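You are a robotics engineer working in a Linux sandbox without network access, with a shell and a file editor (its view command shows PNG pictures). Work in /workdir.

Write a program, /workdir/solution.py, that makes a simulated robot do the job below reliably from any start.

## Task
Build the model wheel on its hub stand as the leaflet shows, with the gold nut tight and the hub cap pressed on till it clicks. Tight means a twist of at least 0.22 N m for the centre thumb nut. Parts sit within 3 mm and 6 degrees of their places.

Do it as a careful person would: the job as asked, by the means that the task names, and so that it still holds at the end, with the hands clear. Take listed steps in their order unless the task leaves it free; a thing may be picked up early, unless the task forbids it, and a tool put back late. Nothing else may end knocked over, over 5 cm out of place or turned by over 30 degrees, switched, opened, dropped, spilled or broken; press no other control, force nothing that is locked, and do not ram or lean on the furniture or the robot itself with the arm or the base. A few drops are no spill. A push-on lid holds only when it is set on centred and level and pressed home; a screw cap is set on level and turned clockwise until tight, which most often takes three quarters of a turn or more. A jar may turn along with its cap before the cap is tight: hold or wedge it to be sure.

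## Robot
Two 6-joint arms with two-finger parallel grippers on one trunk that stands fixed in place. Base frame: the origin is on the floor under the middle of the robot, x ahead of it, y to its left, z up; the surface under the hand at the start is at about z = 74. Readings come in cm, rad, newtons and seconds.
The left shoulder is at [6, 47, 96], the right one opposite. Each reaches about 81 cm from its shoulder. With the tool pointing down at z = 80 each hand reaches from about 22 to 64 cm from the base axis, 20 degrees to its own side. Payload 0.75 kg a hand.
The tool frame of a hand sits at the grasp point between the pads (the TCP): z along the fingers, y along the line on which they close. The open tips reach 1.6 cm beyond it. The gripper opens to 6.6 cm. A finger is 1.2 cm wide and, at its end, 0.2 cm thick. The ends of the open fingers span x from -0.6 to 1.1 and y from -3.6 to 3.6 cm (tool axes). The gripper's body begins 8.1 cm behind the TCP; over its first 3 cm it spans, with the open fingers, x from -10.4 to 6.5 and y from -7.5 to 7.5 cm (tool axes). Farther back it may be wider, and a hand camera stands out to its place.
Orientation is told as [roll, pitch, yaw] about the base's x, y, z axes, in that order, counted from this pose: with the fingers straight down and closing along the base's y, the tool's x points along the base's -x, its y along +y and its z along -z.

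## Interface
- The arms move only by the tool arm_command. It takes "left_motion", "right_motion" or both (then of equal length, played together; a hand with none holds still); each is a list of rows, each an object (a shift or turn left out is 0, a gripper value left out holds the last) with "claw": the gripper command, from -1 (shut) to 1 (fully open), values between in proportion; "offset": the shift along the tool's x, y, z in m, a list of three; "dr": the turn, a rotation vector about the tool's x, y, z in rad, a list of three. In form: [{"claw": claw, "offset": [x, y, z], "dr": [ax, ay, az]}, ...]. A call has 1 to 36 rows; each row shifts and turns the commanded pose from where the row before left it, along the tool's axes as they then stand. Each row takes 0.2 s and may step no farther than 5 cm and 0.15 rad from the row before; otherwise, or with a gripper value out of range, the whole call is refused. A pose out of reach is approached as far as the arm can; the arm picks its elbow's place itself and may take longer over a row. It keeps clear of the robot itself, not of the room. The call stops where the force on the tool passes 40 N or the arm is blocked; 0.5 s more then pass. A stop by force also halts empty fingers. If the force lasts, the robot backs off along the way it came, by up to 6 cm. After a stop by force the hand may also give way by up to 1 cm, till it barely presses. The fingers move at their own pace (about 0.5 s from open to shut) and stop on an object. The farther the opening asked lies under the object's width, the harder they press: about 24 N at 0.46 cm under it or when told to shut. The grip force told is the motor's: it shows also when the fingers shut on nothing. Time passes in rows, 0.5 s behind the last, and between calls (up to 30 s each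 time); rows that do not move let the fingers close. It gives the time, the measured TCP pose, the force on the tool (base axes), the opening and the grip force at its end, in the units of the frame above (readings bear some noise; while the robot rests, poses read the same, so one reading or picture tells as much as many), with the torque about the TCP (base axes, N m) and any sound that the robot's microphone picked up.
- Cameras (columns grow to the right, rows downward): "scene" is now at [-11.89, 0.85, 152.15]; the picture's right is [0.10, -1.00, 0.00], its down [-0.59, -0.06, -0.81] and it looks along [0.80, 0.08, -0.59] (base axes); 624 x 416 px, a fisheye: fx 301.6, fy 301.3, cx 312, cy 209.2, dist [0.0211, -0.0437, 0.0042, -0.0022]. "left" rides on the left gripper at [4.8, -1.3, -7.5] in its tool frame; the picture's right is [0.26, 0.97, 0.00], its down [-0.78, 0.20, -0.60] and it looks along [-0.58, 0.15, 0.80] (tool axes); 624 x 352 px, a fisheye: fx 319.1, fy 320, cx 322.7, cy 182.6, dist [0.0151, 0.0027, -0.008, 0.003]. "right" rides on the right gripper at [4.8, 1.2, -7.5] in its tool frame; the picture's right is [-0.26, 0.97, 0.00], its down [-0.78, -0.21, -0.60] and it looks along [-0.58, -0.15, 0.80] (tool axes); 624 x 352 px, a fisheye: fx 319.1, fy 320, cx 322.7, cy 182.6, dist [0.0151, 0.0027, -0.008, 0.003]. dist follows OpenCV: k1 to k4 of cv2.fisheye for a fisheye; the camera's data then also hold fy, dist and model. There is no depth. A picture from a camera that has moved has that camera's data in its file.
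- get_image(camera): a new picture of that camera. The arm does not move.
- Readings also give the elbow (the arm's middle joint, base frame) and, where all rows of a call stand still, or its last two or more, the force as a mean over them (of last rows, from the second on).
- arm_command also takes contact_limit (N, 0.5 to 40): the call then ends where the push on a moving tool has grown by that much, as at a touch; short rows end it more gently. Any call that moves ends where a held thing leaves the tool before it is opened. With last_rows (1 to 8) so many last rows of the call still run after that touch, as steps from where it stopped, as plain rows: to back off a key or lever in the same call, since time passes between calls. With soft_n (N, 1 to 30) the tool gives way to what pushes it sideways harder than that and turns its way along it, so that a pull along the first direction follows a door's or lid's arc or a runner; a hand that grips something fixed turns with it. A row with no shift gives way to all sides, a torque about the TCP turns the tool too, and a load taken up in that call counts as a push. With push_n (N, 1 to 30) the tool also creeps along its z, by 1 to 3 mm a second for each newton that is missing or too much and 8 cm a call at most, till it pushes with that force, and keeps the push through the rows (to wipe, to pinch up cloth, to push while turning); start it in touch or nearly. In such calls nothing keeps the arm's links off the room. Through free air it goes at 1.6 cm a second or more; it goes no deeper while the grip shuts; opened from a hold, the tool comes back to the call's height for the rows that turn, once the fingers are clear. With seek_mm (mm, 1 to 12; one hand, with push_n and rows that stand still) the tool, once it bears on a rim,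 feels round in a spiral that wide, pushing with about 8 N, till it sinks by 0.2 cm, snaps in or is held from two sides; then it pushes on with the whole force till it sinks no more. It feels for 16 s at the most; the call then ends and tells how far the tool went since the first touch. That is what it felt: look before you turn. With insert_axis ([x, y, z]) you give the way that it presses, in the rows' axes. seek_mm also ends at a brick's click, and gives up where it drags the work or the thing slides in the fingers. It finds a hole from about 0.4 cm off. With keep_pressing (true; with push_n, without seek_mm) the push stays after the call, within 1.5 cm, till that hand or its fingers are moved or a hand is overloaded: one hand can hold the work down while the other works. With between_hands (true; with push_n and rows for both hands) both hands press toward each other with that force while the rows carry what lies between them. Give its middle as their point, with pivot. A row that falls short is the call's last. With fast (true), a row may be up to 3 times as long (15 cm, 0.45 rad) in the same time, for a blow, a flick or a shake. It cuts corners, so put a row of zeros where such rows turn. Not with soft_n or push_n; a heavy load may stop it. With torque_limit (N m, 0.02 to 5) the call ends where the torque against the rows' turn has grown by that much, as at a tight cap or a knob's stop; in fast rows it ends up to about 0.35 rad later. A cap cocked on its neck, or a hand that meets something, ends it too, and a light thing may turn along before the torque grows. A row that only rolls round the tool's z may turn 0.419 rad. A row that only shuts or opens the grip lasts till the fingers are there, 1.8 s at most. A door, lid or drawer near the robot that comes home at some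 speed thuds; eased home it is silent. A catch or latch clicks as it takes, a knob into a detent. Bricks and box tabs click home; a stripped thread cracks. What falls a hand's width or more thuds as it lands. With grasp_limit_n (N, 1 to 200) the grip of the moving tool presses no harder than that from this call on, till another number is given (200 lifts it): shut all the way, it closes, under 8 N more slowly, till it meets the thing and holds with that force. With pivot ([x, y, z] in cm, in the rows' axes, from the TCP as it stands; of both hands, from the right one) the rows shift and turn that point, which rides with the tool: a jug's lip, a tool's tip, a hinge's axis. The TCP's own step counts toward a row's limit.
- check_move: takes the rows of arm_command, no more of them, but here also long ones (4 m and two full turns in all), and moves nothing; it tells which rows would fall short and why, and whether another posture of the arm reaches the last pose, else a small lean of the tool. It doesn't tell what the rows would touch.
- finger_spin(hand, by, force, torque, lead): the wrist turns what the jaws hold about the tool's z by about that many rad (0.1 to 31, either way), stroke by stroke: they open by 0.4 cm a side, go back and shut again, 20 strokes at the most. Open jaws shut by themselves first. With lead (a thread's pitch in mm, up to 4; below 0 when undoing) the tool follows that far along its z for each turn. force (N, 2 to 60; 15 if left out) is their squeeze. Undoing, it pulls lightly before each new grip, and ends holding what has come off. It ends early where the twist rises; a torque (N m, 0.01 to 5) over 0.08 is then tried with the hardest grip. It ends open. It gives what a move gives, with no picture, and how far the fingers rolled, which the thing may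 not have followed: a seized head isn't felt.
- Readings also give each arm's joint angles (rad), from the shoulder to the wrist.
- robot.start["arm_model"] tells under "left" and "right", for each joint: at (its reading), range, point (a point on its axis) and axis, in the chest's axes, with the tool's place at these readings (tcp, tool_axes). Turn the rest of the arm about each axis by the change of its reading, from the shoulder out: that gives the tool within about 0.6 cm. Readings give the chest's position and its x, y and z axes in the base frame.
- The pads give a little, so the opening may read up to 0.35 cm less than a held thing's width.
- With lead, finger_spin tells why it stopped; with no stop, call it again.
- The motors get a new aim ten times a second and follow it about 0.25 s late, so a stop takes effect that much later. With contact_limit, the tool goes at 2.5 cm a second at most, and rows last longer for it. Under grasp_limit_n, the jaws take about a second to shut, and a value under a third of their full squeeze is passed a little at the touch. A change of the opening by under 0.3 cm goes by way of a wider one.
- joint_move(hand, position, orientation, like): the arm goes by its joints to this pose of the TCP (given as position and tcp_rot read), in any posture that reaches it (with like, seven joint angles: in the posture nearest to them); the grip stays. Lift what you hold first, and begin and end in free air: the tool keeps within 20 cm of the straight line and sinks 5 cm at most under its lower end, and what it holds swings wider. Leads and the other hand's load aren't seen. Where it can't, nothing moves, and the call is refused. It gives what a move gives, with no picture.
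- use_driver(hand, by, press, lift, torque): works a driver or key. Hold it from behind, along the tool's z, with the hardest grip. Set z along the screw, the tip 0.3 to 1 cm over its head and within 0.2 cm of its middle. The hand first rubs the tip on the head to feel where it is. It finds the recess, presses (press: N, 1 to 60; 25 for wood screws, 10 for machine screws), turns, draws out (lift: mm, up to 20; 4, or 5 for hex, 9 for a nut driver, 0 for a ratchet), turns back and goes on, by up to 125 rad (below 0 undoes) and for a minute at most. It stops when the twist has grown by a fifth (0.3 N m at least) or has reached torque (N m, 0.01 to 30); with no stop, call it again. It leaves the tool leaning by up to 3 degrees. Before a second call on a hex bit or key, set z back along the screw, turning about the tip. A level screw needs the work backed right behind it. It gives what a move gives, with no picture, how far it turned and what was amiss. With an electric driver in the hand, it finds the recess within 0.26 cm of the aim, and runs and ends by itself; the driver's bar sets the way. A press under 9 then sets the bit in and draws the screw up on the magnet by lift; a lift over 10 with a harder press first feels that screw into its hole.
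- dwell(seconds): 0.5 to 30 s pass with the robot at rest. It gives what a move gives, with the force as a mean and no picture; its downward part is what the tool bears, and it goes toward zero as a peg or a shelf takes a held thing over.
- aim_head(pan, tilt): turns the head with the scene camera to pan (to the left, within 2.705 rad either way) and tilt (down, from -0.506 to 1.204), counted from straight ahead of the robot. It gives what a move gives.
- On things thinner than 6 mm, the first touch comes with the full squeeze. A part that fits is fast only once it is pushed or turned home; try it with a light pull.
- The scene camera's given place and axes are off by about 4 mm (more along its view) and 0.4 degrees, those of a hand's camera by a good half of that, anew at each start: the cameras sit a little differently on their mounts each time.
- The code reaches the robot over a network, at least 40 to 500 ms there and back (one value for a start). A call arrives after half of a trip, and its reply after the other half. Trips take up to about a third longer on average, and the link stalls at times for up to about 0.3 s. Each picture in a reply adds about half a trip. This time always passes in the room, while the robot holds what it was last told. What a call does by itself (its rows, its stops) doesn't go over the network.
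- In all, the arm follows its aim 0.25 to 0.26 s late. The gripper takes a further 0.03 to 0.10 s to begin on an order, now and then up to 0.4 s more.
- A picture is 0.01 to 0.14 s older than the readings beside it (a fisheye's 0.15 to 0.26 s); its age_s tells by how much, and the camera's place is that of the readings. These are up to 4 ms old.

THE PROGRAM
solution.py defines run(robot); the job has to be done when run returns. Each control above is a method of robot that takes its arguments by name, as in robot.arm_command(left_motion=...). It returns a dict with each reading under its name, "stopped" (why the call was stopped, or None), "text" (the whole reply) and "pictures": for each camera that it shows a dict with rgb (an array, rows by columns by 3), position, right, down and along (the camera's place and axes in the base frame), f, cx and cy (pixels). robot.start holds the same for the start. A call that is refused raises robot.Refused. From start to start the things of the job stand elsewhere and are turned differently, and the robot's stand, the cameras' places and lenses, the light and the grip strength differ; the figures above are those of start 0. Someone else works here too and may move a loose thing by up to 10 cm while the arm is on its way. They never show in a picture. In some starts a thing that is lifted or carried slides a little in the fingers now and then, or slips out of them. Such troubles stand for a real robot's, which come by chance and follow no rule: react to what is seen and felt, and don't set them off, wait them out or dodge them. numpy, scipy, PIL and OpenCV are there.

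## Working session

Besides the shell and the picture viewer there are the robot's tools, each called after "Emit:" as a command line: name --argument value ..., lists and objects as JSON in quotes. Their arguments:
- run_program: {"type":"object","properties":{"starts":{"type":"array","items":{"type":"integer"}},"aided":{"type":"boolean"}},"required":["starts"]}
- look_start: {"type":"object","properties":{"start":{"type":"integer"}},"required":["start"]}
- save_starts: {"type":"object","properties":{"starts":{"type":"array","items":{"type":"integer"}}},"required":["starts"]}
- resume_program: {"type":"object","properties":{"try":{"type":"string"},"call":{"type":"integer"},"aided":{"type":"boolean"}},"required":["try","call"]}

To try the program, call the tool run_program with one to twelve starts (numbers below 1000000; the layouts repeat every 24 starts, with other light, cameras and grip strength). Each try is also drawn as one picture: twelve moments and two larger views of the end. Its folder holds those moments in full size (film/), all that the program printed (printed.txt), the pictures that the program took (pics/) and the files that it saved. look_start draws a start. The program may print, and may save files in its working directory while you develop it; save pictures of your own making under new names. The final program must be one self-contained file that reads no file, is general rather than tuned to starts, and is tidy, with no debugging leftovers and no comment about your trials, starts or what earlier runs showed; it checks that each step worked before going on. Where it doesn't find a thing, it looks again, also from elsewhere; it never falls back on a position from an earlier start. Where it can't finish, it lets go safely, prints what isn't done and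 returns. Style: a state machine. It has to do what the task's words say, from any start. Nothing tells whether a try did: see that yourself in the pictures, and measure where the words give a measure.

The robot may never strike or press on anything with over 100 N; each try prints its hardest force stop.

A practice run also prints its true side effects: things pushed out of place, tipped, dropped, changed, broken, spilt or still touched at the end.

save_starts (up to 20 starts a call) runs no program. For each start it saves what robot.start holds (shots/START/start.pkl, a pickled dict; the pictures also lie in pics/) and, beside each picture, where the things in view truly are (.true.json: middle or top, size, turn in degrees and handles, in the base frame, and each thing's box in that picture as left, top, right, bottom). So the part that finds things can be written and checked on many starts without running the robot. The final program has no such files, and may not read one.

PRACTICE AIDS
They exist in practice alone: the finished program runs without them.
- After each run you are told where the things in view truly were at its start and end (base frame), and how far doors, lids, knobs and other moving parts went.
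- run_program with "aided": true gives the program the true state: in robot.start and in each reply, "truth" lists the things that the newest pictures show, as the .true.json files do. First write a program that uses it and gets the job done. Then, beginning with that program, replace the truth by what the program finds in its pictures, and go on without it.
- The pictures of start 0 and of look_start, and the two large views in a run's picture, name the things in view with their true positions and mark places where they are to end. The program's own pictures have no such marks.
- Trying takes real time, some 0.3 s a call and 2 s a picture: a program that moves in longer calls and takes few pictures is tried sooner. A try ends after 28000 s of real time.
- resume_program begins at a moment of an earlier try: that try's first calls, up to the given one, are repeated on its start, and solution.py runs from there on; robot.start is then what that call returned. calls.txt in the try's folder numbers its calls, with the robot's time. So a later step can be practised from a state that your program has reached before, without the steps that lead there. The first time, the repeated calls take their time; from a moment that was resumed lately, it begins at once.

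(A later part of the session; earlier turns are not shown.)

```bash
cd /workdir; cat src/d_plan.py src/e_arm.py
```

```text
# ------------------------------------------------------------------------------------------- planning

MAX_OPENING = 6.6
PAD = np.array([0.42, 0.0, 1.1])
HOVER = 3.5
ANY_TURN = np.radians(np.arange(0, 360, 15))

# What each part sits on, where, and at which turns about the axle. Entry is the height over its seat at which
# it first meets something that it has to fit; rest is where lowering ends: the fingers don't fit between tyre
# and rim, the nut stops on its thread and the cap on its catch.
Seat = namedtuple("Seat", "base place turns entry rest")
SEATS = dict(
    disc=Seat("stand", shift(z=2.16), ANY_TURN, 2.95, 0.0),
    caliper=Seat("stand", shift(4.95, 0, 1.15), [TAB_ANGLE], 1.05, 0.0),
    rim=Seat("stand", shift(z=1.76), FIFTH * np.arange(5), 1.7, 0.0),
    tyre=Seat("stand", shift(z=2.13), ANY_TURN, 3.25, 1.45),
    spacer=Seat("stand", shift(z=5.18), ANY_TURN, 3.25, 0.0),
    nut=Seat("stand", shift(z=6.07), ANY_TURN, 2.35, 1.17),
    insert=Seat("rim", shift(5.1, 0, 2.4), FIFTH * (np.arange(5) + 0.5), 1.3, 0.0),
    cap=Seat("stand", shift(z=7.45), ANY_TURN, 0.97, 0.17))
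WHEEL_RADIUS = 9.2

# Ways to pinch a part: tool poses in the part's frame, the widths there, and costs.
Grasps = namedtuple("Grasps", "tools widths costs")


def pinches(*kinds):
    pitches = np.radians(np.arange(-180, 180, 7.5))
    tools, widths, costs = [], [], []
    for frames, width, heights, cost in kinds:
        for frame in frames:
            for rank, height in enumerate(heights):
                for flip in (0, PI):
                    tools.append(frame @ shift(z=height) @ rz(flip) @ ry(pitches) @ FINGERS_DOWN @ shift(*-PAD))
                    widths += [width] * len(pitches)
                    costs.append(cost + 0.15 * rank + 0.6 * np.minimum(pitches ** 2, 1.5))
    return Grasps(np.concatenate(tools), np.array(widths), np.concatenate(costs))


# Ways to come at a pinch: how much wider the fingers are open, their skew, and costs.
APPROACHES = np.array([(1.8, 0, 0), (0.9, 0, 0.5), (2.0, 0.35, 2.5), (2.0, -0.35, 2.5), (2.4, 0.6, 5), (2.4, -0.6, 5)])
ACROSS = rz(ANY_TURN[:12])
GRASPS = dict(
    disc=pinches((ACROSS, 4.76, (1.1, 1.3), 0)),
    caliper=pinches(([shift(0.55)], 2.78, (1.3, 1.7, 0.9), 0), ([rz(PI / 2)], 2.47, (2.0,), 2)),
    rim=pinches((rz(FIFTH * (np.arange(5) + 0.5)) @ shift(6.58) @ rz(PI / 2), 0.75, (1.8, 2.4), 0)),
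    tyre=pinches((rz(ANY_TURN) @ shift(8.17) @ rz(PI / 2), 2.05, (2.45, 2.65), 0)),
    spacer=pinches((ACROSS, 3.6, (0.52, 0.7, 0.9), 0)),
    nut=pinches((ACROSS[1::2], 3.42, (0.85, 0.65, 1.05), 0), (ACROSS[::2], 3.48, (0.85, 0.65), 0.5)),
    insert=pinches(([shift(0.15)], 0.6, (1.38, 1.6), 0), ([rz(PI / 2)], 2.85, (0.55, 0.3, 0.72), 2)),
    cap=pinches((ACROSS, 2.5, (0.62, 0.85, 0.4), 0)))

# The target is a seat (relative to the seat's base) if the plan is final, and otherwise a spot in the room.
# The fingers come with the opening and turned by skew, by which they twist the part round as they shut.
Plan = namedtuple("Plan", "cost hand grasp width target final opening skew", defaults=(None,) * 7)
NO_PLAN = Plan(np.inf)

# A way to work the nut: the tool's pose in the nut's frame, and the turns about the axle between which it swings.
Stroke = namedtuple("Stroke", "cost hand grasp first last", defaults=(None,) * 4)


def cheapest(plans):
    return min(plans, key=lambda plan: plan.cost, default=NO_PLAN)


def gaps(world, tools, points, without=(), doubt=0.3):
    """How far points that ride on each of the tool poses stay from things; doubt is taken off for unsure ones."""
    points = apply(tools, points).astype(np.float32)
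    gap = np.minimum(points[..., 2] - TABLE_Z, world.from_wall(points) - 2)
    if world.leaflet is not None:
        gap = np.minimum(gap, LEAFLET.distance(apply(inverse(world.leaflet), points)))
    for name, body in world.bodies.items():
        T = world.pose(name)
        corners = apply(T, body.shape.corners)
        near = np.all((points > corners.min(0) - 3) & (points < corners.max(0) + 3), -1)
        if name not in without and near.any():
            gap[near] = np.minimum(gap[near], body.shape.distance(apply(inverse(T), points[near])) - doubt * (not body.sure))
    return gap


def crowding(world, tools, opening, without=(), leeway=0.0):
    """A cost for the hand's nearness to things as it comes in along its fingers; infinite where it would touch."""
    points = hand_points(opening)
    margins = 0.04 + 0.06 * (FINGERTIP[2] - points[:, 2])
    cost = np.zeros(len(tools))
    for back in (0, 0.8, 1.8, HOVER):
        free = np.isfinite(cost)
        if free.any():
            slack = gaps(world, tools[free] @ shift(z=-back), points, without) - margins
            cost[free] += np.where(slack.min(1) < -leeway, np.inf, 0.5 * np.sum(np.maximum(0.4 - slack, 0) ** 2, 1))
    return cost


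def reaching(world, hand, tools):
    """The postures for tool poses and their cost, which is higher near those at which something went wrong."""
    q = world.postures(hand, tools)
    cost = strain(q) + sum(3.0 * (abs(q - mishap).max(-1) < 0.15) for mishap in world.mishaps[hand])
    return q, np.where(world.from_wall(tools[..., :3, 3] - HAND_LENGTH * tools[..., :3, 2]) > 7, cost, np.inf)


def effort(world, hand, tools, rise=2.0):
    """The cost of reaching tool poses, of backing away from them, and of standing higher."""
    joints, costs = zip(*[reaching(world, hand, T) for T in (tools, tools @ shift(z=-HOVER), shift(z=rise) @ tools)])
    smooth = np.all([abs(q - joints[0]).max(-1) < 1.0 for q in joints], 0)
    return np.where(smooth, np.max(costs, 0), np.inf)


def skewed(tools, angle):
    """Tool poses turned about the upright line through their pads."""
    pads = np.zeros_like(tools) + np.eye(4)
    pads[..., 3] = tools @ np.r_[PAD, 1]
    return pads @ rz(angle) @ inverse(pads) @ tools


def judged(costs, limit, judge, widths=0.0):
    """Adds judge(indices, width) to the lowest costs, and rules the others out."""
    chosen, widths = np.argsort(costs)[:limit], np.broadcast_to(widths, len(costs))
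    chosen = chosen[np.isfinite(costs[chosen])]
    result = np.full(len(costs), np.inf)
    for width in np.unique(widths[chosen]):
        i = chosen[widths[chosen] == width]
        result[i] = costs[i] + judge(i, width)
    return result


def clear_height(kind):
    """How far over its seat a part is free of the stand."""
    seat = SEATS[kind]
    return AXLE_TOP + 1 - seat.place[2, 3] if kind in ("disc", "rim") else seat.entry + 1.2


class Planner:
    """Finds the best way to get one part onto the stand, if need be by way of a free spot on the mat."""

    def __init__(self, world, name, turns, leeway=0.0):
        self.world, self.name, self.kind, self.leeway = world, name, world.bodies[name].kind, leeway
        self.grasps, self.seat = GRASPS[self.kind], SEATS[self.kind]
        self.targets = rz(np.array(turns)) @ self.seat.place
        self.fits = {hand: self.fitting(hand, self.grasps) for hand in HANDS}

    def crowding(self, tools, opening, without=()):
        return crowding(self.world, tools, opening, without, self.leeway)

    def fitting(self, hand, grasps):
        """For each grasp, the cost of fitting the part with it, and the best of its seats."""
        count, usable = len(self.targets), np.nonzero(grasps.tools[:, 2, 2] < -0.3)[0]
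        table = np.full((len(grasps.tools), count), np.inf)
        if len(usable):
            low = self.seat.rest if self.kind == "tyre" else 0.0
            seats = self.world.pose(self.seat.base) @ shift(z=low) @ self.targets
            tools, widths = (seats @ grasps.tools[usable, None]).reshape(-1, 4, 4), np.repeat(grasps.widths[usable], count)
            _, first, copies = np.unique(tools.reshape(-1, 16).round(2) + 0.0, axis=0, return_index=True, return_inverse=True)
            costs = judged(effort(self.world, hand, tools[first], clear_height(self.kind) - low), 700,
                           lambda i, width: self.crowding(tools[first[i]], width + 0.7, [self.name]), widths[first])
            table[usable] = costs[copies.ravel()].reshape(-1, count)
        return table.min(1), table.argmin(1)

    def picking(self, hand, extra):
        """For each grasp, the cost of taking the part where it lies plus extra, and the opening and skew to come with."""
        grasps, options = self.grasps, []
        ways = APPROACHES if SHAPES[self.kind].period > PI else APPROACHES[:2]
        openings = np.minimum(grasps.widths + ways[:, :1], MAX_OPENING)
        for widths, (_, skew, cost) in zip(openings, ways):
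            tools = skewed(self.world.pose(self.name) @ grasps.tools, skew)
            costs = np.where(tools[:, 2, 2] < -0.45, effort(self.world, hand, tools), np.inf) + 0.5 * tools[:, 2, 1] ** 2
            options.append(judged(costs + cost + grasps.costs + extra, 400, lambda i, width: self.crowding(tools[i], width), widths))
        best = np.argmin(options, 0)
        return np.min(options, 0), openings[best, np.arange(len(best))], ways[best, 1]

    def direct(self, hand):
        fit, seat = self.fits[hand]
        costs, openings, skews = self.picking(hand, fit)
        i = costs.argmin()
        return Plan(costs[i], hand, self.grasps.tools[i], self.grasps.widths[i], self.targets[seat[i]], True, openings[i], skews[i])

    def spots(self):
        """Upright poses on free parts of the mat away from the wheel, and what it would cost to go on from each."""
        world, shape = self.world, SHAPES[self.kind]
        reach = MAT_HALF - min(0.75 * shape.radius + 1, 8)
        grid = np.stack(np.meshgrid(*[np.linspace(-r, r, int(r / 1.2)) for r in reach], [MAT_Z - TABLE_Z]), -1)
        places = np.array([shift(*p) for p in apply(world.pose("mat"), grid.reshape(-1, 3))])
        ring = np.concatenate([at_height(polygon(shape.radius * r, 20), 1.0) for r in (0.1, 0.55, 1)])
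        room = np.minimum(gaps(world, places, ring, ["mat", self.name]).min(1), 2.2)
        room = np.minimum(room, norm((places - world.pose("stand"))[:, :2, 3]) - WHEEL_RADIUS - shape.radius - 1)
        order = np.argsort(norm(places[:, :2, 3] - [30, 0]) - 8 * room)
        spots = (places[order[room[order] > 0.6][:24], None] @ rz(ANY_TURN[::2])).reshape(-1, 4, 4)
        onward = np.full(len(spots), np.inf)
        for hand in HANDS:
            costs = self.fits[hand][0] + self.grasps.costs
            good = np.nonzero(np.isfinite(costs) & (self.grasps.tools[:, 2, 2] < -0.78))[0]
            good = good[np.argsort(costs[good])[:120]]
            if len(good):
                onward = np.minimum(onward, (effort(world, hand, spots[:, None] @ self.grasps.tools[good]) + costs[good]).min(1))
        return spots, onward

    def setting_down(self, hand, grasp, width, spots, onward, most_lean):
        """Puts a part held by this grasp down as near to upright as the hand can, where going on is cheap."""
        shape, plans = SHAPES[self.kind], []
        side = np.sign(np.cross(grasp[:3, 2], -UP) @ grasp[:3, 1]) or 1.0
        leans = angle_between(grasp[:3, 2], -UP) - np.array([0.9, 0.78, 0.66])
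        for lean in [0.0, *leans[(leans > 0) & (leans < most_lean)]] if len(spots) else []:
            tipped = twisted(np.r_[grasp[:3, 1] * side * lean, 0, 0, 0])
            tipped[:3, 3] = -apply(tipped, shape.middle)
            tipped[2, 3] -= apply(tipped, shape.corners)[:, 2].min()
            tools = spots @ tipped @ grasp
            costs = judged(onward + 4 * lean + effort(self.world, hand, tools), 12,
                           lambda k, _: self.crowding(tools[k], width + 0.7, [self.name]))
            plans.append(Plan(costs.min(), hand, grasp, width, spots[costs.argmin()] @ tipped, False))
        return cheapest(plans)

    def indirect(self, hand, spots, onward):
        grasps, tilt = self.grasps, angle_between(self.world.pose(self.name)[:3, 2], UP)
        costs, openings, skews = self.picking(hand, 2 + 3 * np.maximum(angle_between(grasps.tools[:, :3, 2], -UP) - 0.65, 0))
        best = NO_PLAN
        for i in np.argsort(costs)[:40]:
            if costs[i] + onward.min(initial=np.inf) < best.cost:
                plan = self.setting_down(hand, grasps.tools[i], grasps.widths[i], spots, onward, tilt - 0.5)
                best = cheapest([best, plan._replace(cost=plan.cost + costs[i], opening=openings[i], skew=skews[i])])
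        return best

    def aside(self):
        spots = self.spots()
        return cheapest([self.indirect(hand, *spots) for hand in HANDS])

    def best(self):
        plan = cheapest([self.direct(hand) for hand in HANDS])
        return plan if plan.cost < 3.0 else cheapest([plan, self.aside()])

    def as_held(self, plan, final):
        """Mends a plan for the way the part really sits in the hand."""
        grasp = inverse(self.world.bodies[self.name].local)
        if final:
            costs, seat = self.fitting(plan.hand, Grasps(grasp[None], np.array([plan.width]), None))
            return plan._replace(cost=costs[0], grasp=grasp, target=self.targets[seat[0]], final=True)
        spots, onward = self.spots()
        return self.setting_down(plan.hand, grasp, plan.width, spots, np.minimum(onward, 20), PI)


def best_stroke(world, longest):
    """The way to turn the nut that best joins a long stroke, an easy posture and an upright hand."""
    angles, strokes = np.arange(0, 3.5 * PI, 0.05), [Stroke(np.inf)]
    nut = world.pose("stand") @ SEATS["nut"].place @ rz(angles)
    for hand in HANDS:
        for pitch in np.radians(np.arange(-45, 46, 7.5)):
            grasp = shift(z=0.75 + 0.2 * abs(pitch)) @ ry(pitch) @ FINGERS_DOWN @ shift(*-PAD)
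            costs, steps = effort(world, hand, nut @ grasp, 1.5), np.diff(world.postures(hand, nut @ grasp), axis=0)
            for limit in (0.5, 0.8, 1.3):
                ends = np.nonzero(np.r_[True, (costs[1:] > limit) | (abs(steps).max(1) > 0.2), True])[0]
                k = np.diff(ends).argmax()
                length = min(0.05 * (ends[k + 1] - ends[k] - 2), longest)
                if length > 0.85:
                    middle = (angles[ends[k]] + angles[ends[k + 1] - 1]) / 2
                    strokes.append(Stroke(4 / (length - 0.25) + 4 * abs(pitch) + 2 * limit, hand, grasp,
                                          middle + length / 2, middle - length / 2))
    return cheapest(strokes)


def viewpoint(world, hand, point, distance, earlier=(), without=()):
    """A tool pose whose camera sees the point between the open fingers, unlike from earlier eyes, and its cost."""
    eye = world.mount(hand)[:3, 3]
    turns = (rz(ANY_TURN)[:, None] @ ry(np.radians([-60, -45, -30, -15, 0, 15, 30, 45]))).reshape(-1, 4, 4)
    turns = np.concatenate([turns @ rz(roll) @ FINGERS_DOWN for roll in (0, PI / 2, -PI / 2)])
    ranges = distance + np.array([0, 5, 10])
    tools = np.concatenate([shift(*point) @ turns @ shift(*-(eye + r * unit(FINGERTIP - eye))) for r in ranges])
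    (joints, costs), eyes = reaching(world, hand, tools), apply(tools, eye[None])[:, 0]
    costs += 0.25 * norm(joints - world.joints[hand]) + np.repeat([0, 0.6, 1.4], len(turns))
    costs += 3 * np.maximum(angle_between(eyes - point, UP) - 0.55, 0) ** 2 + 0.5 * (1 + tools[:, 2, 2])
    for other in earlier:
        costs += 6 * np.maximum(0.55 - angle_between(eyes - point, other - point), 0)

    def judge(i, _):
        blocked = np.zeros(len(i))
        for shape, T in world.solids(["mat", *without]):
            blocked += shape.hides(apply(inverse(T), point), apply(inverse(T), eyes[i]))
        return 2 * blocked + np.where(gaps(world, tools[i], hand_points(MAX_OPENING)).min(1) < 2.5, np.inf, 0)

    costs = judged(costs, 150, judge)
    return tools[costs.argmin()], costs.min()
# ----------------------------------------------------------------------------------------------- arms

DEAD_BAND = np.array([0.3, 0.6, 1.0, 1.0, 1.0, 1.0]) / 1000


class Trouble(Exception):
    """A step didn't go as planned."""


class Stopped(Trouble):
    """A move ended before its last row."""


def friction(q):
    """By how much each joint's command leads its reading: the middle of that range, and its half width."""
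    s = np.sin(q[1])
    middle = np.array([0, 4.7 - 20.8 * s, 14.9 * s - 7.6, 0, 6.2 - 13.9 * s, 0])
    return middle / 1000, np.array([2.2, 8 + 9.5 * abs(s), 5.6, 1.5, 1.5, 1.5]) / 1000


def row_for(step):
    twist = twist_of(step)
    return dict(offset=(twist[3:] / 100).tolist(), dr=twist[:3].tolist())


def claw_for(opening):
    return float(np.clip(2 * opening / MAX_OPENING - 1, -1, 1))


def ease(share):
    share = np.clip(share, 0, 1)
    return share * share * (3 - 2 * share)


class Arm:
    """Moves one hand along paths of joint readings, leading each joint by its friction."""

    def __init__(self, robot, world, hand):
        self.robot, self.world, self.hand = robot, world, hand
        self.reply, self.goal = robot.start, self.joints
        self.forget()

    @property
    def joints(self):
        return self.world.joints[self.hand]

    @property
    def tool(self):
        return self.world.tool(self.hand)

    @property
    def opening(self):
        return self.world.openings[self.hand]

    @property
    def load(self):
        return self.world.held(self.hand)

    def forget(self):
        self.slip = np.zeros(6)
        self.aim = self.joints + friction(self.joints)[0]

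    def send(self, rows, **options):
        for first in range(0, len(rows), 36):
            self.reply = self.robot.arm_command(**{self.hand + "_motion": rows[first:first + 36]}, **options)
            self.world.read(self.reply)
            if self.reply["stopped"] or "out of reach" in self.reply["text"]:
                self.forget()
                raise Stopped(f"the {self.hand} arm stopped: {self.reply['stopped'] or 'out of reach'}")

    def paced(self, path, speed):
        """Points of a path, one for each row, that start and end gently."""
        tools = forward(self.hand, path)
        turns = Rotation.from_matrix(np.swapaxes(tools[:-1, :3, :3], 1, 2) @ tools[1:, :3, :3]).magnitude()
        lengths = np.r_[0, np.cumsum(np.maximum(norm(np.diff(tools[:, :3, 3], axis=0)) / (0.2 * speed), turns / 0.135) + 1e-9)]
        count = int(np.ceil(lengths[-1] + 2.0))
        rates = np.minimum(1, np.minimum(np.arange(1, count + 1) / 2, np.arange(count, 0, -1) / 2.5))
        marks = np.cumsum(rates) / rates.sum() * lengths[-1]
        return np.stack([np.interp(marks, lengths, column) for column in path.T], 1)

    def follow(self, points, opening=None, delay=0.0, touching=False, **options):
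        """Commands one row for each point. In free air, what is left of the error mends the believed command."""
        rows, last, self.goal = [], self.joints, points[-1]
        for q in points:
            ahead = q - last
            last = q - np.where(ahead * self.slip < 0, np.clip(ahead, -DEAD_BAND, DEAD_BAND), 0)
            self.slip = np.clip(self.slip + (ahead - (q - last)) / 0.0008, -1, 1)
            middle, band = friction(q)
            aim = q + middle + band * self.slip
            A, B = forward(self.hand, self.aim), forward(self.hand, aim)
            step = twist_of(inverse(A) @ B)
            parts = int(max(norm(step[:3]) / 0.148, norm(step[3:]) / 4.9)) + 1
            for k in range(parts):
                rows.append(row_for(inverse(blend(A, B, k / parts)) @ blend(A, B, (k + 1) / parts)))
            self.aim = aim
        if opening is not None:
            rows[int(delay * len(rows))]["claw"] = claw_for(opening)
        self.send(rows + [{}], **options)
        if not touching:
            middle, band = friction(self.joints)
            self.slip = np.where(abs(self.slip) == 1, self.slip, np.clip((self.aim - self.joints - middle) / band, -1, 1))
            self.aim = self.joints + middle + band * self.slip

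    def straight(self, start, T):
        """The path of readings that takes the tool from the readings start straight to the true pose T."""
        A, B = forward(self.hand, start), forward(self.hand, self.world.readings_for(self.hand, T))
        path = joints_for(self.hand, np.array([blend(A, B, share) for share in np.linspace(0, 1, 13)]))
        if path[:, 2].min() < 0.15 or abs(np.diff(path, axis=0)).max() > 0.5:
            raise Trouble(f"the {self.hand} arm can't reach there")
        return path

    def line(self, T, speed=6.0, **options):
        self.follow(self.paced(self.straight(self.joints, T), speed), **options)

    def travel(self, T, opening=None, leave=None):
        """Goes to the true pose T, first straight to leave, then in as low an arch as keeps clear of everything."""
        world, load = self.world, self.load
        first = self.joints[None] if leave is None else self.straight(self.joints, leave)
        start, end = first[-1], world.readings_for(self.hand, T)
        points = hand_points(max(self.opening, opening or 0))
        if load:
            points = np.r_[points, apply(world.bodies[load].local, world.bodies[load].shape.probes)]
        shares = np.linspace(0, 1, 41)[:, None]
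        best = None
        for rise, tuck in ((0, 0), (0.05, 0), (0.1, 0), (0.17, 0), (0.12, 0.3), (0.27, 0), (0.22, 0.5), (0.4, 0.3), (0.3, 0.9)):
            onward = shares if rise == 0 else ease((shares - 0.05) / 0.9)
            arch = np.minimum(1, 4.5 * np.minimum(shares, 1 - shares)) * [0, -rise - tuck / 2, tuck, 0, rise - tuck / 2, 0]
            path = start + onward * (end - start) + arch
            path[:, 4] = np.clip(path[:, 4], min(0.35, start[4], end[4]), 2.1)
            tools = np.array([world.tool(self.hand, q) for q in path[::2]])
            gap = gaps(world, tools, points, [load]).min(1)
            away = [norm(apply(tools, points) - apply(tools[k], points)).max(1) for k in (0, -1)]
            wanted = np.minimum(2.5, np.minimum(gap[0] - 0.3 + 0.1 * away[0], gap[-1] - 0.3 + 0.1 * away[1]))
            slack = np.min(gap - wanted)
            if best is None or slack > best[0]:
                best = slack, path, gap.min() - min(gap[0], gap[-1], 0.6)
            if slack >= 0:
                break
        if best[2] < -0.3:
            raise Trouble(f"no free way for the {self.hand} arm")
        self.follow(self.paced(np.r_[first[:-1], best[1]], 16.0 if load else 21.0), opening, 0.4)

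    def grip(self, opening, **options):
        self.send([dict(claw=claw_for(opening))], **options)

    def strain_toward(self, T):
        """Shifts the command by the step from the tool to the pose T, whether or not the tool can follow."""
        step = inverse(self.tool) @ T
        self.aim = joints_for(self.hand, forward(self.hand, self.aim) @ step)
        self.send([row_for(step), {}, {}, {}])

    def resistance(self):
        """The torque about the upright with which the work resists a clockwise turn, read at the wrist's last joint."""
        torque = np.mean([self.robot.dwell(seconds=0.5)[self.hand + "_wrist_torque"] for _ in range(4)], 0)
        return np.dot(torque, forward(self.hand, self.joints)[:3, 2]) / self.tool[2, 2]

    def push(self, force, rows, **options):
        """Presses straight down with a force."""
        with suppress(Stopped):
            self.send([{}] * rows, push_n=force, insert_axis=(-self.tool[2, :3]).tolist(), **options)
        self.forget()

    def relax(self):
        """Takes the push out of a hand that touches something."""
        self.slip = np.zeros(6)
        self.follow([self.joints], touching=True)
```

```bash
cd /workdir; cat src/f_find.py
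```

```text
# -------------------------------------------------------------------------------------------- finding

CELL = 0.25
CHART = np.stack(np.meshgrid(np.arange(10, 100, CELL), np.arange(-70, 70, CELL), indexing="ij"), -1)
# The circles (radius, height) by which the large parts are found; the others are found by their tone.
CIRCLES = dict(stand=((7.5, 1.12), (2.23, 2.13)), tyre=((7.15, 3.4), (9.0, 3.0)),
               rim=((6.8, 3.6), (2.22, 3.43), (7.6, 0.33)), disc=((4.6, 0.54), (2.38, 1.57), (1.28, 1.57)))
SMALL = {RED: ["caliper"], GOLD: ["nut"], BLUE: ["insert", "cap"], GREY: ["spacer"]}
TUMBLES = np.array([pose(R) for R in Rotation.random(2500, random_state=0).as_matrix()])

GOOD_MATCH, FAIR_MATCH = 0.65, 0.42

Sighting = namedtuple("Sighting", "score kind pose flat")


def chart(view, z):
    """The view's colours on a level plane, and which of them it really shows."""
    pixels = view.pixels(np.dstack([CHART, np.full(CHART.shape[:2], z)]))
    return view.colours(pixels), view.shows(pixels)


def correlate(field, reach, kernel):
    steps = CELL * np.arange(-int(reach / CELL), int(reach / CELL) + 1)
    weights = kernel(*np.meshgrid(steps, steps, indexing="ij"))
    return cv2.filter2D(field.astype(np.float32), -1, weights.astype(np.float32), borderType=cv2.BORDER_CONSTANT)


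def find_patch(field, reach, inside, outside, allowed=True):
    """The place and turn at which the field is highest over the inside of a pattern as against its outside."""
    best = -np.inf, None
    for yaw in np.radians(np.arange(-18, 19, 3)):
        def kernel(x, y):
            masks = [mask(x * np.cos(yaw) + y * np.sin(yaw), y * np.cos(yaw) - x * np.sin(yaw)) for mask in (inside, outside)]
            return masks[0] / masks[0].sum() - masks[1] / masks[1].sum()

        scores = np.where(allowed, correlate(field, reach, kernel), -np.inf)
        if scores.max() > best[0]:
            best = scores.max(), shift(*CHART.reshape(-1, 2)[scores.argmax()], TABLE_Z) @ rz(yaw)
    return best


def find_mat(view):
    def depth(x, y):
        return np.minimum(MAT_HALF[0] - abs(x), MAT_HALF[1] - abs(y))

    colours, shown = chart(view, MAT_Z)
    ahead = colours[shown & (depth(CHART[..., 0] - 48, CHART[..., 1]) > 0)]
    if len(ahead) < 1000:
        return None
    view.white = np.median(ahead[ahead[:, 1] >= np.median(ahead[:, 1] / (ahead[:, 0] + 1)) * ahead[:, 0]], 0)
    score, T = find_patch(view.likeness(colours, GREEN) * shown, 48, lambda x, y: abs(depth(x, y) - 2) < 2,
                          lambda x, y: abs(depth(x, y) + 2) < 2)
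    return T if score > 0.35 else None


def find_leaflet(world, view):
    """The middle of the line where the pale leaflet meets the table behind the mat."""
    colours, shown = chart(view, TABLE_Z)
    paleness = np.log((colours[..., 2] + 6) / (colours[..., 0] + 6))
    behind = apply(inverse(world.pose("mat")), np.dstack([CHART, np.zeros(shown.shape)]))[..., 0] - MAT_HALF[0]
    score, T = find_patch(paleness, 23, lambda x, y: (abs(x - 1.5) < 1.5) & (abs(y) < 21),
                          lambda x, y: (abs(x + 1.5) < 1.5) & (abs(y) < 21), shown & (abs(behind - 13) < 8))
    return T if score > 0.1 else None


def on_table(world, points):
    """Whether parts can lie at these points: near the mat, behind the table's front edge, before the leaflet."""
    fits = (world.over_mat(points) > -15) & (apply(inverse(world.pose("mat")), points)[..., 0] > -MAT_HALF[0] - 6.5)
    if world.leaflet is not None:
        fits &= apply(inverse(world.leaflet), points)[..., 0] < -0.5
    return fits


def landings(world, view, shape, T, without):
    """The poses on the ray through a posed shape's middle at which it rests on something."""
    middle = apply(T, shape.middle)
    ray = (middle - view.eye) / (middle - view.eye)[2]
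    rises = np.arange(0, 10, 0.2) + TABLE_Z - 0.4 - apply(T, shape.corners)[:, 2].min()
    poses = np.array([shift(*ray * rise) @ T for rise in rises])
    gap = gaps(world, poses, shape.probes, without, doubt=-0.3).min(1)
    touches = np.nonzero((gap[:-1] < -0.1) & (gap[1:] >= -0.1))[0]
    return [shift(*ray * -np.clip(gap[i + 1], -0.1, 0.2)) @ poses[i + 1] for i in touches[:2]]


def spot_large(world, view, kind):
    """Likely places of a large round part, the best first."""
    total = 0
    for radius, z in CIRCLES[kind]:
        colours, shown = chart(view, MAT_Z + z)
        dx, dy = [cv2.GaussianBlur(d, (0, 0), 0.8) for d in np.gradient(np.log(colours + 20), axis=(0, 1))]
        weight = shown / (np.sum(dx * dx + dy * dy, 2) + 0.05 ** 2)
        for field, wave in ((np.sum(dx * dx - dy * dy, 2), np.cos), (np.sum(2 * dx * dy, 2), np.sin)):
            def kernel(x, y):
                ring = np.exp(-0.5 * ((np.hypot(x, y) - radius) / 0.25) ** 2)
                return ring / ring.sum() * wave(2 * np.arctan2(y, x))

            total = total + correlate(field * weight, radius + 1, kernel) / len(CIRCLES[kind])
    peaks = (total >= maximum_filter(total, 13)) & (total > 0.12)
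    points, scores = at_height(CHART[peaks], MAT_Z), total[peaks]
    free = on_table(world, points)
    for name, body in world.bodies.items():
        if body.kind in CIRCLES:
            free &= norm((points - world.pose(name)[:3, 3])[:, :2]) > 0.7 * body.shape.radius
    found = []
    for i in np.argsort(-scores * free)[:min(4, free.sum())]:
        found.append(fit_large(world, [view], kind, shift(*points[i]), 0.5, []))
    return sorted(found, key=lambda sighting: -sighting.score)


def tone_field(world, view, tone, explained):
    """How well each pixel fits a tone, apart from the fingers and the things named."""
    mask = view.covered.copy()
    for name in explained:
        if world.bodies[name].shape.tone == tone:
            mask |= view.silhouette(world.bodies[name].shape, world.pose(name))
    return (view.likeness(view.image, tone) * (1 - cv2.dilate(mask, np.ones((3, 3), np.uint8)))).astype(np.float32)


def match_outlines(view, field, shape, point, turns, reach):
    """For each turn of the shape, how well its outline can cover a blob near the point, and its pose there."""
    frame, cell, half = shift(*point) @ aligning(UP, unit(view.eye - point)), shape.radius / 9, 14
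    steps = cell * np.arange(-half - int(reach / cell), half + int(reach / cell) + 1)
    plane = apply(frame, np.stack(np.meshgrid(steps, steps, [0.0]), -1)[:, :, 0])
    windows = np.lib.stride_tricks.sliding_window_view(sample(field, view.pixels(plane)), (2 * half + 1,) * 2)
    windows, centres = windows.reshape(-1, (2 * half + 1) ** 2), plane[half:-half, half:-half].reshape(-1, 3)
    masks = np.zeros((len(turns), 2 * half + 1, 2 * half + 1), np.uint8)
    for lump in shape.lumps:
        flat = apply(turns, lump - shape.middle) @ frame[:3, :2]
        for mask, corners in zip(masks, (16 * (0.96 * flat / cell + half)).astype(np.int32)):
            cv2.fillConvexPoly(mask, cv2.convexHull(corners), 1, shift=4)
    borders = (maximum_filter(masks, (1, 11, 11)) - masks).reshape(len(turns), -1).astype(np.float32)
    masks = masks.reshape(len(turns), -1).astype(np.float32)
    scores = masks @ windows.T / (masks.sum(1, keepdims=True) + borders @ windows.T)
    poses = turns @ shift(*-shape.middle)
    poses[:, :3, 3] += centres[scores.argmax(1)]
    return scores.max(1), poses


def upright_turns(shape):
    return rz(np.arange(0, max(shape.period, 0.1), PI / 18))


def spot_small(world, view, tone):
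    """Likely places of the small parts of one tone that the model doesn't have yet, the best first."""
    field = tone_field(world, view, tone, set(world.bodies) - {"mat"})
    pixels = np.stack(np.meshgrid(*[np.arange(n) for n in view.size]), -1)
    field *= on_table(world, view.meets(pixels, MAT_Z))
    scale = view.focal[0] / (view.eye[2] - MAT_Z)
    found = []
    for _ in range(14):
        smooth = cv2.GaussianBlur(field, (0, 0), 0.45 * scale)
        pixel = pixels.reshape(-1, 2)[smooth.argmax()]
        if smooth.max() < 0.25:
            break
        options = []
        for kind in SMALL[tone]:
            shape = SHAPES[kind]
            level, leaning = upright_turns(shape), TUMBLES[TUMBLES[:, 2, 2] > 0.7][:360 if shape.period > PI else 30]
            scores, poses = match_outlines(view, field, shape, view.meets(pixel, MAT_Z + 0.5), np.r_[level, leaning], shape.radius)
            scores[len(level):] -= 0.07
            options += [Sighting(scores.max(), kind, T, False) for T in landings(world, view, shape, poses[scores.argmax()], [])[:1]]
        if options:
            found.append(max(options, key=lambda sighting: sighting.score))
            field *= 1 - cv2.dilate(view.silhouette(SHAPES[found[-1].kind], found[-1].pose), np.ones((3, 3), np.uint8))
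        cv2.circle(field, pixel.tolist(), int(0.6 * scale) + 1, 0, -1)
    return sorted([s for s in found if s.score > 0.25], key=lambda sighting: -sighting.score)


def unlikeliness(world, shape, T, without):
    """A penalty for a pose at which a thing would float, stick in something, fall over or be upside down."""
    points = np.r_[shape.corners, shape.probes]
    gap = gaps(world, T[None], points, without, doubt=0)[0]
    feet = apply(T, points[gap < max(gap.min(), 0) + 0.3])[:, :2].astype(np.float32)
    overhang = -cv2.pointPolygonTest(cv2.convexHull(feet), apply(T, shape.middle)[:2].tolist(), True)
    return 0.1 * (np.clip(overhang - 0.3, 0, 1) + np.clip(abs(gap.min()) - 0.3, 0, 1) + 0.3 * (T[2, 2] < 0.5))


def refine(world, views, kind, T, sigma, without, flat=False):
    """Fits a part to the edges in all the views, each of which may be a little off."""
    shape, count, others = SHAPES[kind], len(views), world.solids(["mat", *without])
    about_middle = adjoint(shift(*shape.middle)) * sigma
    slop = np.kron(np.diag([1.0] * count + [0.0]), np.diag(sigmas(0.012, 0.17) ** 2))
    fit = Fit([T] * (count + 1), np.kron(np.ones((count + 1, count + 1)), about_middle @ about_middle.T) + slop)

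    def marks():
        return {k: m for k, view in enumerate(views) for m in [Marks(view, shape, fit.posed(k), others)] if len(m) >= FEWEST_MARKS}

    for step in (fit.capture, fit.finish):
        found = marks()
        if found:
            step(found)
    scores = [m.scan(3).agreement() if kind in CIRCLES else 0.7 * m.scan(3).agreement() + 0.3 * m.contrast()
              for m in marks().values()]
    T = fit.posed(count)
    return Sighting(np.mean(scores or [0.0]) - unlikeliness(world, shape, T, without), kind, T, flat)


def fit_large(world, views, kind, T, doubt, without):
    """Fits a large part about a rough place: first its circles, then its turn, then its lean."""
    shape, others = SHAPES[kind], world.solids(["mat", *without])
    T = shift(*T[:2, 3], MAT_Z if world.over_mat(T[:3, 3]) > -shape.radius / 2 else TABLE_Z)
    level = sigmas([0.003, 0.003, 0.0], [doubt, doubt, 0.02])
    best = refine(world, views, kind, T, level, without, True)
    if shape.period:
        def turn_score(turned):
            marks = [Marks(view, shape, turned, others) for view in views]
            return sum(np.sum((m.scan(5).match(np.zeros(len(m)), 3.0)[1] - 0.3)[abs(m.gain[:, 2]) > 0.15 * norm(m.gain[:, 3:])])
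                       for m in marks if len(m))

        turns = sorted(best.pose @ rz(np.arange(0, shape.period, PI / 45)), key=turn_score)[-3:]
        options = [refine(world, views, kind, T, sigmas([0.003, 0.003, 0.04], [0.15, 0.15, 0.02]), without, True) for T in turns]
        best = max(options, key=lambda sighting: turn_score(sighting.pose))
    if kind != "stand":
        leaning = refine(world, views, kind, best.pose, sigmas([0.6 / shape.radius] * 2 + [0.02], [doubt, doubt, 0.5]), without)
        if leaning.score > best.score + 0.06:
            best = leaning
    return best


def plain(world, sighting):
    """Whether a sighting leaves no doubt: a good match of a part that lies flat, away from the mat's edge."""
    shape = SHAPES[sighting.kind]
    return sighting.flat and sighting.score > GOOD_MATCH and abs(world.over_mat(sighting.pose[:3, 3])) > min(shape.radius, 3)


def fit_small(world, views, name):
    """Tries the small parts of a thing's tone near its place, lying flat and, if that fits poorly, in every way."""
    view, body, point, without = views[-1], world.bodies[name], world.middle(name), [name]
    kinds = SMALL[body.shape.tone]
    explained = [other for other in world.bodies if world.bodies[other].sure and other not in ("mat", name)]
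    field = tone_field(world, view, body.shape.tone, explained)
    found = [Sighting(0.0, kinds[0], shift(*point), False)]

    def attempt(kind, turns, count, sigma, flat):
        shape = SHAPES[kind]
        scores, poses = match_outlines(view, field, shape, point, turns, 2.0)
        for _ in range(count):
            i = scores.argmax()
            if scores[i] < 0.2:
                break
            for T in landings(world, view, shape, poses[i], without):
                found.append(refine(world, views, kind, T, sigma, without, flat))
            alike = angle_between(poses[:, :3, 2], poses[i, :3, 2]) < 0.35
            if shape.period > PI:
                alike &= angle_between(poses[:, :3, 0], poses[i, :3, 0]) < 0.45
            scores[alike] = 0

    def best():
        return max(found, key=lambda sighting: sighting.score + 0.04 * sighting.flat)

    for kind in kinds:
        attempt(kind, upright_turns(SHAPES[kind]), 4, sigmas([0.003, 0.003, 0.15], [0.3, 0.3, 0.02]), True)
    if "cap" in kinds:
        attempt("cap", rx(np.array([PI])), 1, sigmas(0.1, 0.3), False)
    if not plain(world, best()):
        found.append(refine(world, views, body.kind, world.pose(name), sigmas(0.1, 0.3), without))
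        for kind in kinds:
            irregular = SHAPES[kind].period > PI
            turns = TUMBLES if irregular else TUMBLES[:250]
            if kind in ("spacer", "nut"):
                turns = turns[turns[:, 2, 2] > 0]
            attempt(kind, turns, 10 if irregular else 6, sigmas(0.15, 0.3), False)
    return best()


def recognise(world, views, name):
    """Works out from close views what lies where a thing is believed to be, and how it lies."""
    body = world.bodies[name]
    for view in views:
        view.pose = world.camera_frame(view)[0]
    if body.kind in CIRCLES:
        return fit_large(world, views, body.kind, world.pose(name), 0.6, [name])
    return fit_small(world, views, name)
```

```bash
cd /workdir; sed -n 1,330p src/g_job.py
```

```text
# ------------------------------------------------------------------------------------------------ job

STEPS = ("disc", "caliper", "rim", "tyre", "spacer", "nut") + 5 * ("insert",) + ("cap",)
NEEDED = Counter(STEPS + ("stand",))
PARKING = {hand: shift(33, SHOULDER[hand][1], 108) @ FINGERS_DOWN for hand in HANDS}
HEAD_AIMS = ((0.0, 0.9), (0.05, 1.0))
SWEEP = np.array([(x, y, 1.2) for x in (-12, 13) for y in (0, -21, 21, -42, 42)])
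NUDGES = np.r_[np.zeros((2, 2)), polygon(0.13, 6)[[0, 3, 1, 4, 2, 5]]]
THREAD_LEAD, NUT_OPENING = 0.2, 4.7
# In N m as read at the wrist, which leaves room for its friction over the 0.22 asked: aimed at, and taken as enough.
TIGHTENING, TIGHT = 0.33, 0.28
MOST_SETBACKS, MOST_STROKES = 9, 70
STAND_SLID = Doubt("stand", sigmas([0.001, 0.001, 0.08], [0.9, 0.9, 0.01]), content=0.55, fewest=60)


class Job:
    """The state machine: each state is a method that does one thing, checks it and returns the next state."""

    def __init__(self, robot):
        self.robot, self.world = robot, World(robot.start)
        self.arms = {hand: Arm(robot, self.world, hand) for hand in HANDS}
        self.arm = self.name = self.planner = self.stroke = None
        self.plan = NO_PLAN
        self.built, self.misleading, self.cleared = [], [], set()
        self.setbacks, self.failures = Counter(), Counter()
        self.searches = self.reviews = self.strokes = self.sighted = 0
        self.last_place = np.zeros(3)
        self.held_width = self.twist = 0.0
        self.snug = self.quitting = False

    def run(self):
        state = self.search
        while state:
            state = self.advance(state)

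    def advance(self, state):
        try:
            return state()
        except (Trouble, self.robot.Refused) as trouble:
            print(f"{state.__name__}: {trouble}")
            self.setbacks[len(self.built)] += 1
            self.failures[self.name] += 1
            if self.arm:
                self.world.mishaps[self.arm.hand].append(self.arm.goal)
            excess = self.setbacks[len(self.built)] - MOST_SETBACKS
            self.quitting |= excess >= 0
            return self.recover if excess < 3 else self.finish

    # Helpers

    @property
    def body(self):
        return self.world.bodies[self.name]

    @property
    def seat(self):
        return SEATS[self.body.kind]

    def remaining(self):
        return list((Counter(STEPS) - Counter(self.world.bodies[name].kind for name in self.built)).elements())

    def loose(self):
        return [name for name, body in self.world.bodies.items() if body.kind in SEATS and name not in self.built]

    def open_turns(self):
        """The turns about the axle at which a seat is still free for the part."""
        taken = [self.misfit(name)[0] for name in self.built if self.world.bodies[name].kind == self.body.kind]
        return [turn for turn in self.seat.turns if not any(np.allclose(rz(turn) @ self.seat.place, T) for T in taken)]

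    def misfit(self, name):
        """A part's nearest seat, and the part's shift and angle from it."""
        body = self.world.bodies[name]
        seat = SEATS[body.kind]
        T = inverse(self.world.pose(seat.base)) @ self.world.pose(name)
        yaw = np.arctan2(T[1, 0] - T[0, 1], T[0, 0] + T[1, 1])
        target = rz(yaw if seat.turns is ANY_TURN else min(seat.turns, key=lambda turn: abs(wrap(turn - yaw)))) @ seat.place
        return target, T[:3, 3] - target[:3, 3], norm(twist_of(inverse(target) @ T)[:3])

    @property
    def height(self):
        """How far the part is over its seat."""
        return self.misfit(self.name)[1][2]

    def seated(self):
        """Whether the part is home; the nut has to be tight and the cap to have clicked."""
        _, offset, angle = self.misfit(self.name)
        if self.body.kind in ("nut", "cap"):
            return self.engaged() and (self.twist > TIGHT if self.body.kind == "nut" else self.world.latched)
        return norm(offset[:2]) < 0.3 and abs(offset[2]) < 0.27 and angle < 0.09

    def engaged(self):
        """Whether the part is at least on its way down to its seat."""
        _, offset, angle = self.misfit(self.name)
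        return norm(offset[:2]) < 0.7 and -0.5 < offset[2] < self.seat.entry + 0.7 and angle < 0.35

    def park(self, arm):
        if norm(twist_of(inverse(PARKING[arm.hand]) @ arm.tool)) > 4:
            arm.travel(PARKING[arm.hand], MAX_OPENING)

    def use(self, hand):
        if self.arm not in (None, self.arms[hand]):
            self.park(self.arm)
        self.arm = self.arms[hand]
        return self.arm

    def picture(self, camera):
        return self.world.view(camera, self.robot.get_image(camera=camera)["pictures"][camera])

    def look(self, sigma=None, frame=np.eye(4)):
        """Corrects the model by the working hand's camera; the part may have shifted by sigma, if that is given."""
        view = self.picture(self.arm.hand)
        doubts = [STAND_SLID] if self.built else []
        self.world.track_doubting(view, doubts if sigma is None else doubts + [Doubt(self.name, sigma, frame)])
        return view

    def jostle(self, amount=1.0):
        """Allows for the stand's sliding under a touch."""
        self.world.loosen("stand", amount * sigmas([0.0, 0.0, 0.005], [0.03, 0.03, 0.0]))

    def go_and_face(self, point, distance, earlier=(), without=()):
        """Brings a hand's camera to face a point: the better hand, or the same one again for another view."""
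        hands = [self.arm.hand] if earlier else HANDS
        options = {hand: viewpoint(self.world, hand, point, distance, [view.eye for view in earlier], without) for hand in hands}
        hand = min(hands, key=lambda h: options[h][1] + 0.02 * norm(point - SHOULDER[h]) - 0.5 * (self.arms[h] is self.arm))
        if not np.isfinite(options[hand][1]):
            raise Trouble("no camera can be brought to the place")
        self.use(hand).travel(options[hand][0], MAX_OPENING)

    def face_part(self, earlier):
        self.go_and_face(self.world.middle(self.name), 17 + self.body.shape.radius, earlier, [self.name])

    def add_missing(self, view):
        """Takes the likeliest sightings of things that the model lacks into it, as unsure things."""
        world = self.world
        for kinds in [[kind] for kind in CIRCLES] + list(SMALL.values()):
            lacking = NEEDED - Counter(body.kind for body in world.bodies.values())
            count, large = sum(lacking[kind] for kind in kinds), kinds[0] in CIRCLES
            if not count:
                continue
            found = spot_large(world, view, kinds[0]) if large else spot_small(world, view, SHAPES[kinds[0]].tone)
            found = [s._replace(score=s.score - 0.25 * sum(kind in kinds and norm(s.pose[:3, 3] - place) < 3
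                                                           for kind, place in self.misleading)) for s in found]
            for sighting in sorted(found, key=lambda s: -s.score)[:count]:
                if sighting.score > (FAIR_MATCH if large else 0.25):
                    self.sighted += 1
                    name = sighting.kind if large else f"{sighting.kind} {self.sighted}"
                    level = sigmas([0.003, 0.003, 0.05], [0.3, 0.3, 0.02])
                    world.put(name, sighting.kind, sighting.pose, level if name == "stand" else sigmas(0.03 if large else 0.15, 0.35), "mat")

    def forget_part(self):
        self.last_place = self.world.middle(self.name)
        del self.world.bodies[self.name]

    def holding(self):
        return self.arm.opening > self.held_width - min(0.6 * self.held_width, 1.2)

    def check_load(self):
        """Makes sure that the part is still in the fingers, and sees how it sits there now."""
        if not self.holding():
            raise Trouble(f"the {self.body.kind} has left the fingers")
        pad = inverse(self.body.local) @ shift(*PAD)
        self.world.loosen(self.name, sigmas([0.004, 0.012, 0.006], [0.025, 0.01, 0.025]), pad)
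        self.look(sigmas([0.04, 0.2, 0.06], [0.35, 0.04, 0.35]), pad)

    def carrying_to(self, T):
        return T @ inverse(self.body.local)

    def over_seat(self, height, nudge=(0, 0)):
        return self.carrying_to(self.world.pose(self.seat.base) @ shift(*nudge, height) @ self.plan.target)

    def offset(self):
        return apply(inverse(self.world.pose(self.seat.base)), self.world.pose(self.name)[:3, 3]) - self.plan.target[:3, 3]

    def lifted(self):
        """The tool's pose straight above, where what it holds is off the ground or off the stand."""
        near = norm((self.world.pose(self.name) - self.world.pose("stand"))[:2, 3]) < 7.5
        rise = clear_height(self.body.kind) - self.height if near else 0
        return shift(z=max(rise, 2.0)) @ self.arm.tool

    def let_go(self, parent):
        self.world.attach(self.name, parent)
        self.arm.grip(self.plan.width + 0.7)
        self.arm.line(self.arm.tool @ shift(z=-HOVER))

    def lowered(self):
        return self.offset()[2] < self.seat.rest + (0.45 if self.seat.rest else 0.27)

    def at_nut(self, turn, rise=0.0):
        """The tool's pose on the nut at a turn about the axle."""
        return self.world.pose("stand") @ self.seat.place @ shift(z=max(self.height, 0) + rise) @ rz(turn) @ self.stroke.grasp

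    def first_flats(self):
        """The turn nearest to the stroke's beginning at which the fingers face two flats of the nut."""
        T = self.body.local
        return self.stroke.first - (self.stroke.first - np.arctan2(T[1, 0], T[0, 0]) - PI / 12) % (PI / 6)

    def hand_turn(self):
        """The turn about the axle at which the hand stands in its stroke."""
        T, middle = inverse(self.world.pose("stand")) @ self.arm.tool @ inverse(self.stroke.grasp), (self.stroke.first + self.stroke.last) / 2
        return middle + wrap(np.arctan2(T[1, 0], T[0, 0]) - middle)

    def about_axle(self, angle, rise=0.0):
        stand = self.world.pose("stand")
        return stand @ shift(z=rise) @ rz(angle) @ inverse(stand)

    def swing(self, tools, **options):
        arm = self.arm
        arm.follow(arm.paced(np.array([arm.joints] + [self.world.readings_for(arm.hand, T) for T in tools]), 20), **options)

    def leave_nut(self, start):
        """Opens the fingers on the nut, and notes how far it has gone since the hand stood at the turn start."""
        turn = self.hand_turn()
        height = max(self.height - THREAD_LEAD * (start - turn) / (2 * PI), 0)
        self.world.put(self.name, "nut", self.world.pose("stand") @ self.seat.place @ shift(z=height) @ rz(turn + PI / 12),
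                       sigmas([0.004, 0.004, 0.04], [0.02, 0.02, 0.08]), "stand").sure = True
        self.jostle()
        self.arm.relax()
        self.arm.grip(NUT_OPENING)

    # States

    def search(self):
        """Looks for what is missing: over the whole table with the head, then part by part with the hands."""
        world = self.world
        round_, turn = divmod(self.searches, len(HEAD_AIMS) + len(SWEEP))
        self.searches += 1
        if round_ > 1:
            print(f"the {self.remaining()[0] if 'stand' in world.bodies else 'stand'} wasn't found")
            return self.finish
        if turn < len(HEAD_AIMS) or "mat" not in world.bodies:
            for arm in sorted(self.arms.values(), key=lambda arm: arm is not self.arm):
                self.park(arm)
            pan, tilt = HEAD_AIMS[turn % len(HEAD_AIMS)]
            self.robot.aim_head(pan=pan + (0.4 * np.sin(turn) if turn >= len(HEAD_AIMS) else 0), tilt=tilt)
            view = self.picture("scene")
            if "mat" not in world.bodies:
                T = find_mat(view)
                if T is None:
                    return self.search
                world.put("mat", "mat", T, sigmas([0.001, 0.001, 0.03], [1, 1, 0.02])).sure = True
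            world.track(view)
            world.balance(view)
            if world.leaflet is None:
                world.leaflet = find_leaflet(world, view)
        else:
            points = apply(world.pose("mat"), SWEEP)
            self.go_and_face(points[np.argsort(norm(points - self.last_place))[turn - len(HEAD_AIMS)]], 28)
            view = self.look()
        self.add_missing(view)
        return self.choose

    def choose(self):
        """Decides which part to deal with next."""
        bodies = self.world.bodies
        if self.quitting:
            return self.finish
        if "stand" not in bodies:
            return self.search
        if not bodies["stand"].sure:
            self.name = "stand"
            return self.inspect
        if not self.remaining():
            return self.review if self.reviews < 2 else self.finish
        kind = self.remaining()[0]
        for self.name in self.loose() if kind in ("rim", "tyre") else ():
            near = norm((self.world.pose(self.name) - self.world.pose("stand"))[:2, 3]) < 17
            if near and self.body.kind not in CIRCLES and (self.name, kind) not in self.cleared:
                return self.make_way if self.body.sure else self.inspect
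        names = [name for name in self.loose() if bodies[name].kind == kind]
        names = names or [name for name in self.loose() if not bodies[name].sure and {kind, bodies[name].kind} == set(SMALL[BLUE])]
        if not names:
            return self.search
        self.name = min(names, key=lambda name: (bodies[name].parent == "mat", self.failures[name] // 2, not bodies[name].sure))
        return self.prepare if self.body.sure else self.inspect

    def inspect(self):
        """Looks closely at a thing, from several sides if need be, until it is clear how it lies."""
        world, views = self.world, []
        for _ in range(3):
            self.face_part(views)
            views.append(self.look(sigmas(0.08, 0.5) if views else None))
            sighting = recognise(world, views[-2:], self.name)
            if len(views) > 1 and sighting.score > FAIR_MATCH or plain(world, sighting) and sighting.kind not in ("stand", "cap"):
                sigma = sigmas([0.003, 0.003, 0.04], [0.25, 0.25, 0.02]) if sighting.flat else sigmas(0.04, 0.2)
                world.put(self.name, sighting.kind, sighting.pose, sigma, self.body.parent).sure = True
                world.track(views[-1], self.name)
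                return self.choose
            if len(views) > 1 and sighting.score < 0.25:
                break
        self.misleading.append((self.body.kind, world.pose(self.name)[:3, 3]))
        kind = self.body.kind
        self.forget_part()
        print(f"inspect: no {kind} at the place where it was believed to be")
        return self.search

    def make_way(self):
        """Moves a part aside if the finished wheel would shut it in."""
        later = self.world.copy()
        for kind in set(self.remaining()) & {"rim", "tyre"}:
            later.put(kind, kind, later.pose("stand") @ SEATS[kind].place, np.zeros(6)).sure = True
        self.cleared.add((self.name, self.remaining()[0]))
        self.planner = Planner(later, self.name, self.seat.turns)
        if self.planner.best().cost < 5:
            return self.choose
        self.planner.world = self.world
        self.plan = self.planner.aside()
        return self.pick if np.isfinite(self.plan.cost) else self.choose

    def prepare(self):
        """Plans the way of the part to its seat."""
        world, kind = self.world, self.body.kind
        if self.seated():
            return self.accept
        if self.engaged() and self.height < self.seat.entry - 0.4 and kind in ("tyre", "nut", "cap"):
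            return self.screw if kind == "nut" else self.tamp
        for leeway in (0.0, 0.15):
            self.planner = Planner(world, self.name, self.open_turns(), leeway)
            self.plan = self.planner.best()
            if np.isfinite(self.plan.cost):
                return self.pick
            for name in self.loose():
                if not world.bodies[name].sure and norm(world.middle(name) - world.middle(self.name)) < 7 + world.bodies[name].shape.radius:
                    self.name = name
                    return self.inspect
        self.body.sure = False
        raise Trouble(f"no way to take the {kind}")

    def pick(self):
        """Looks once more from just above the part, takes it and checks the grip."""
        world, plan = self.world, self.plan
```

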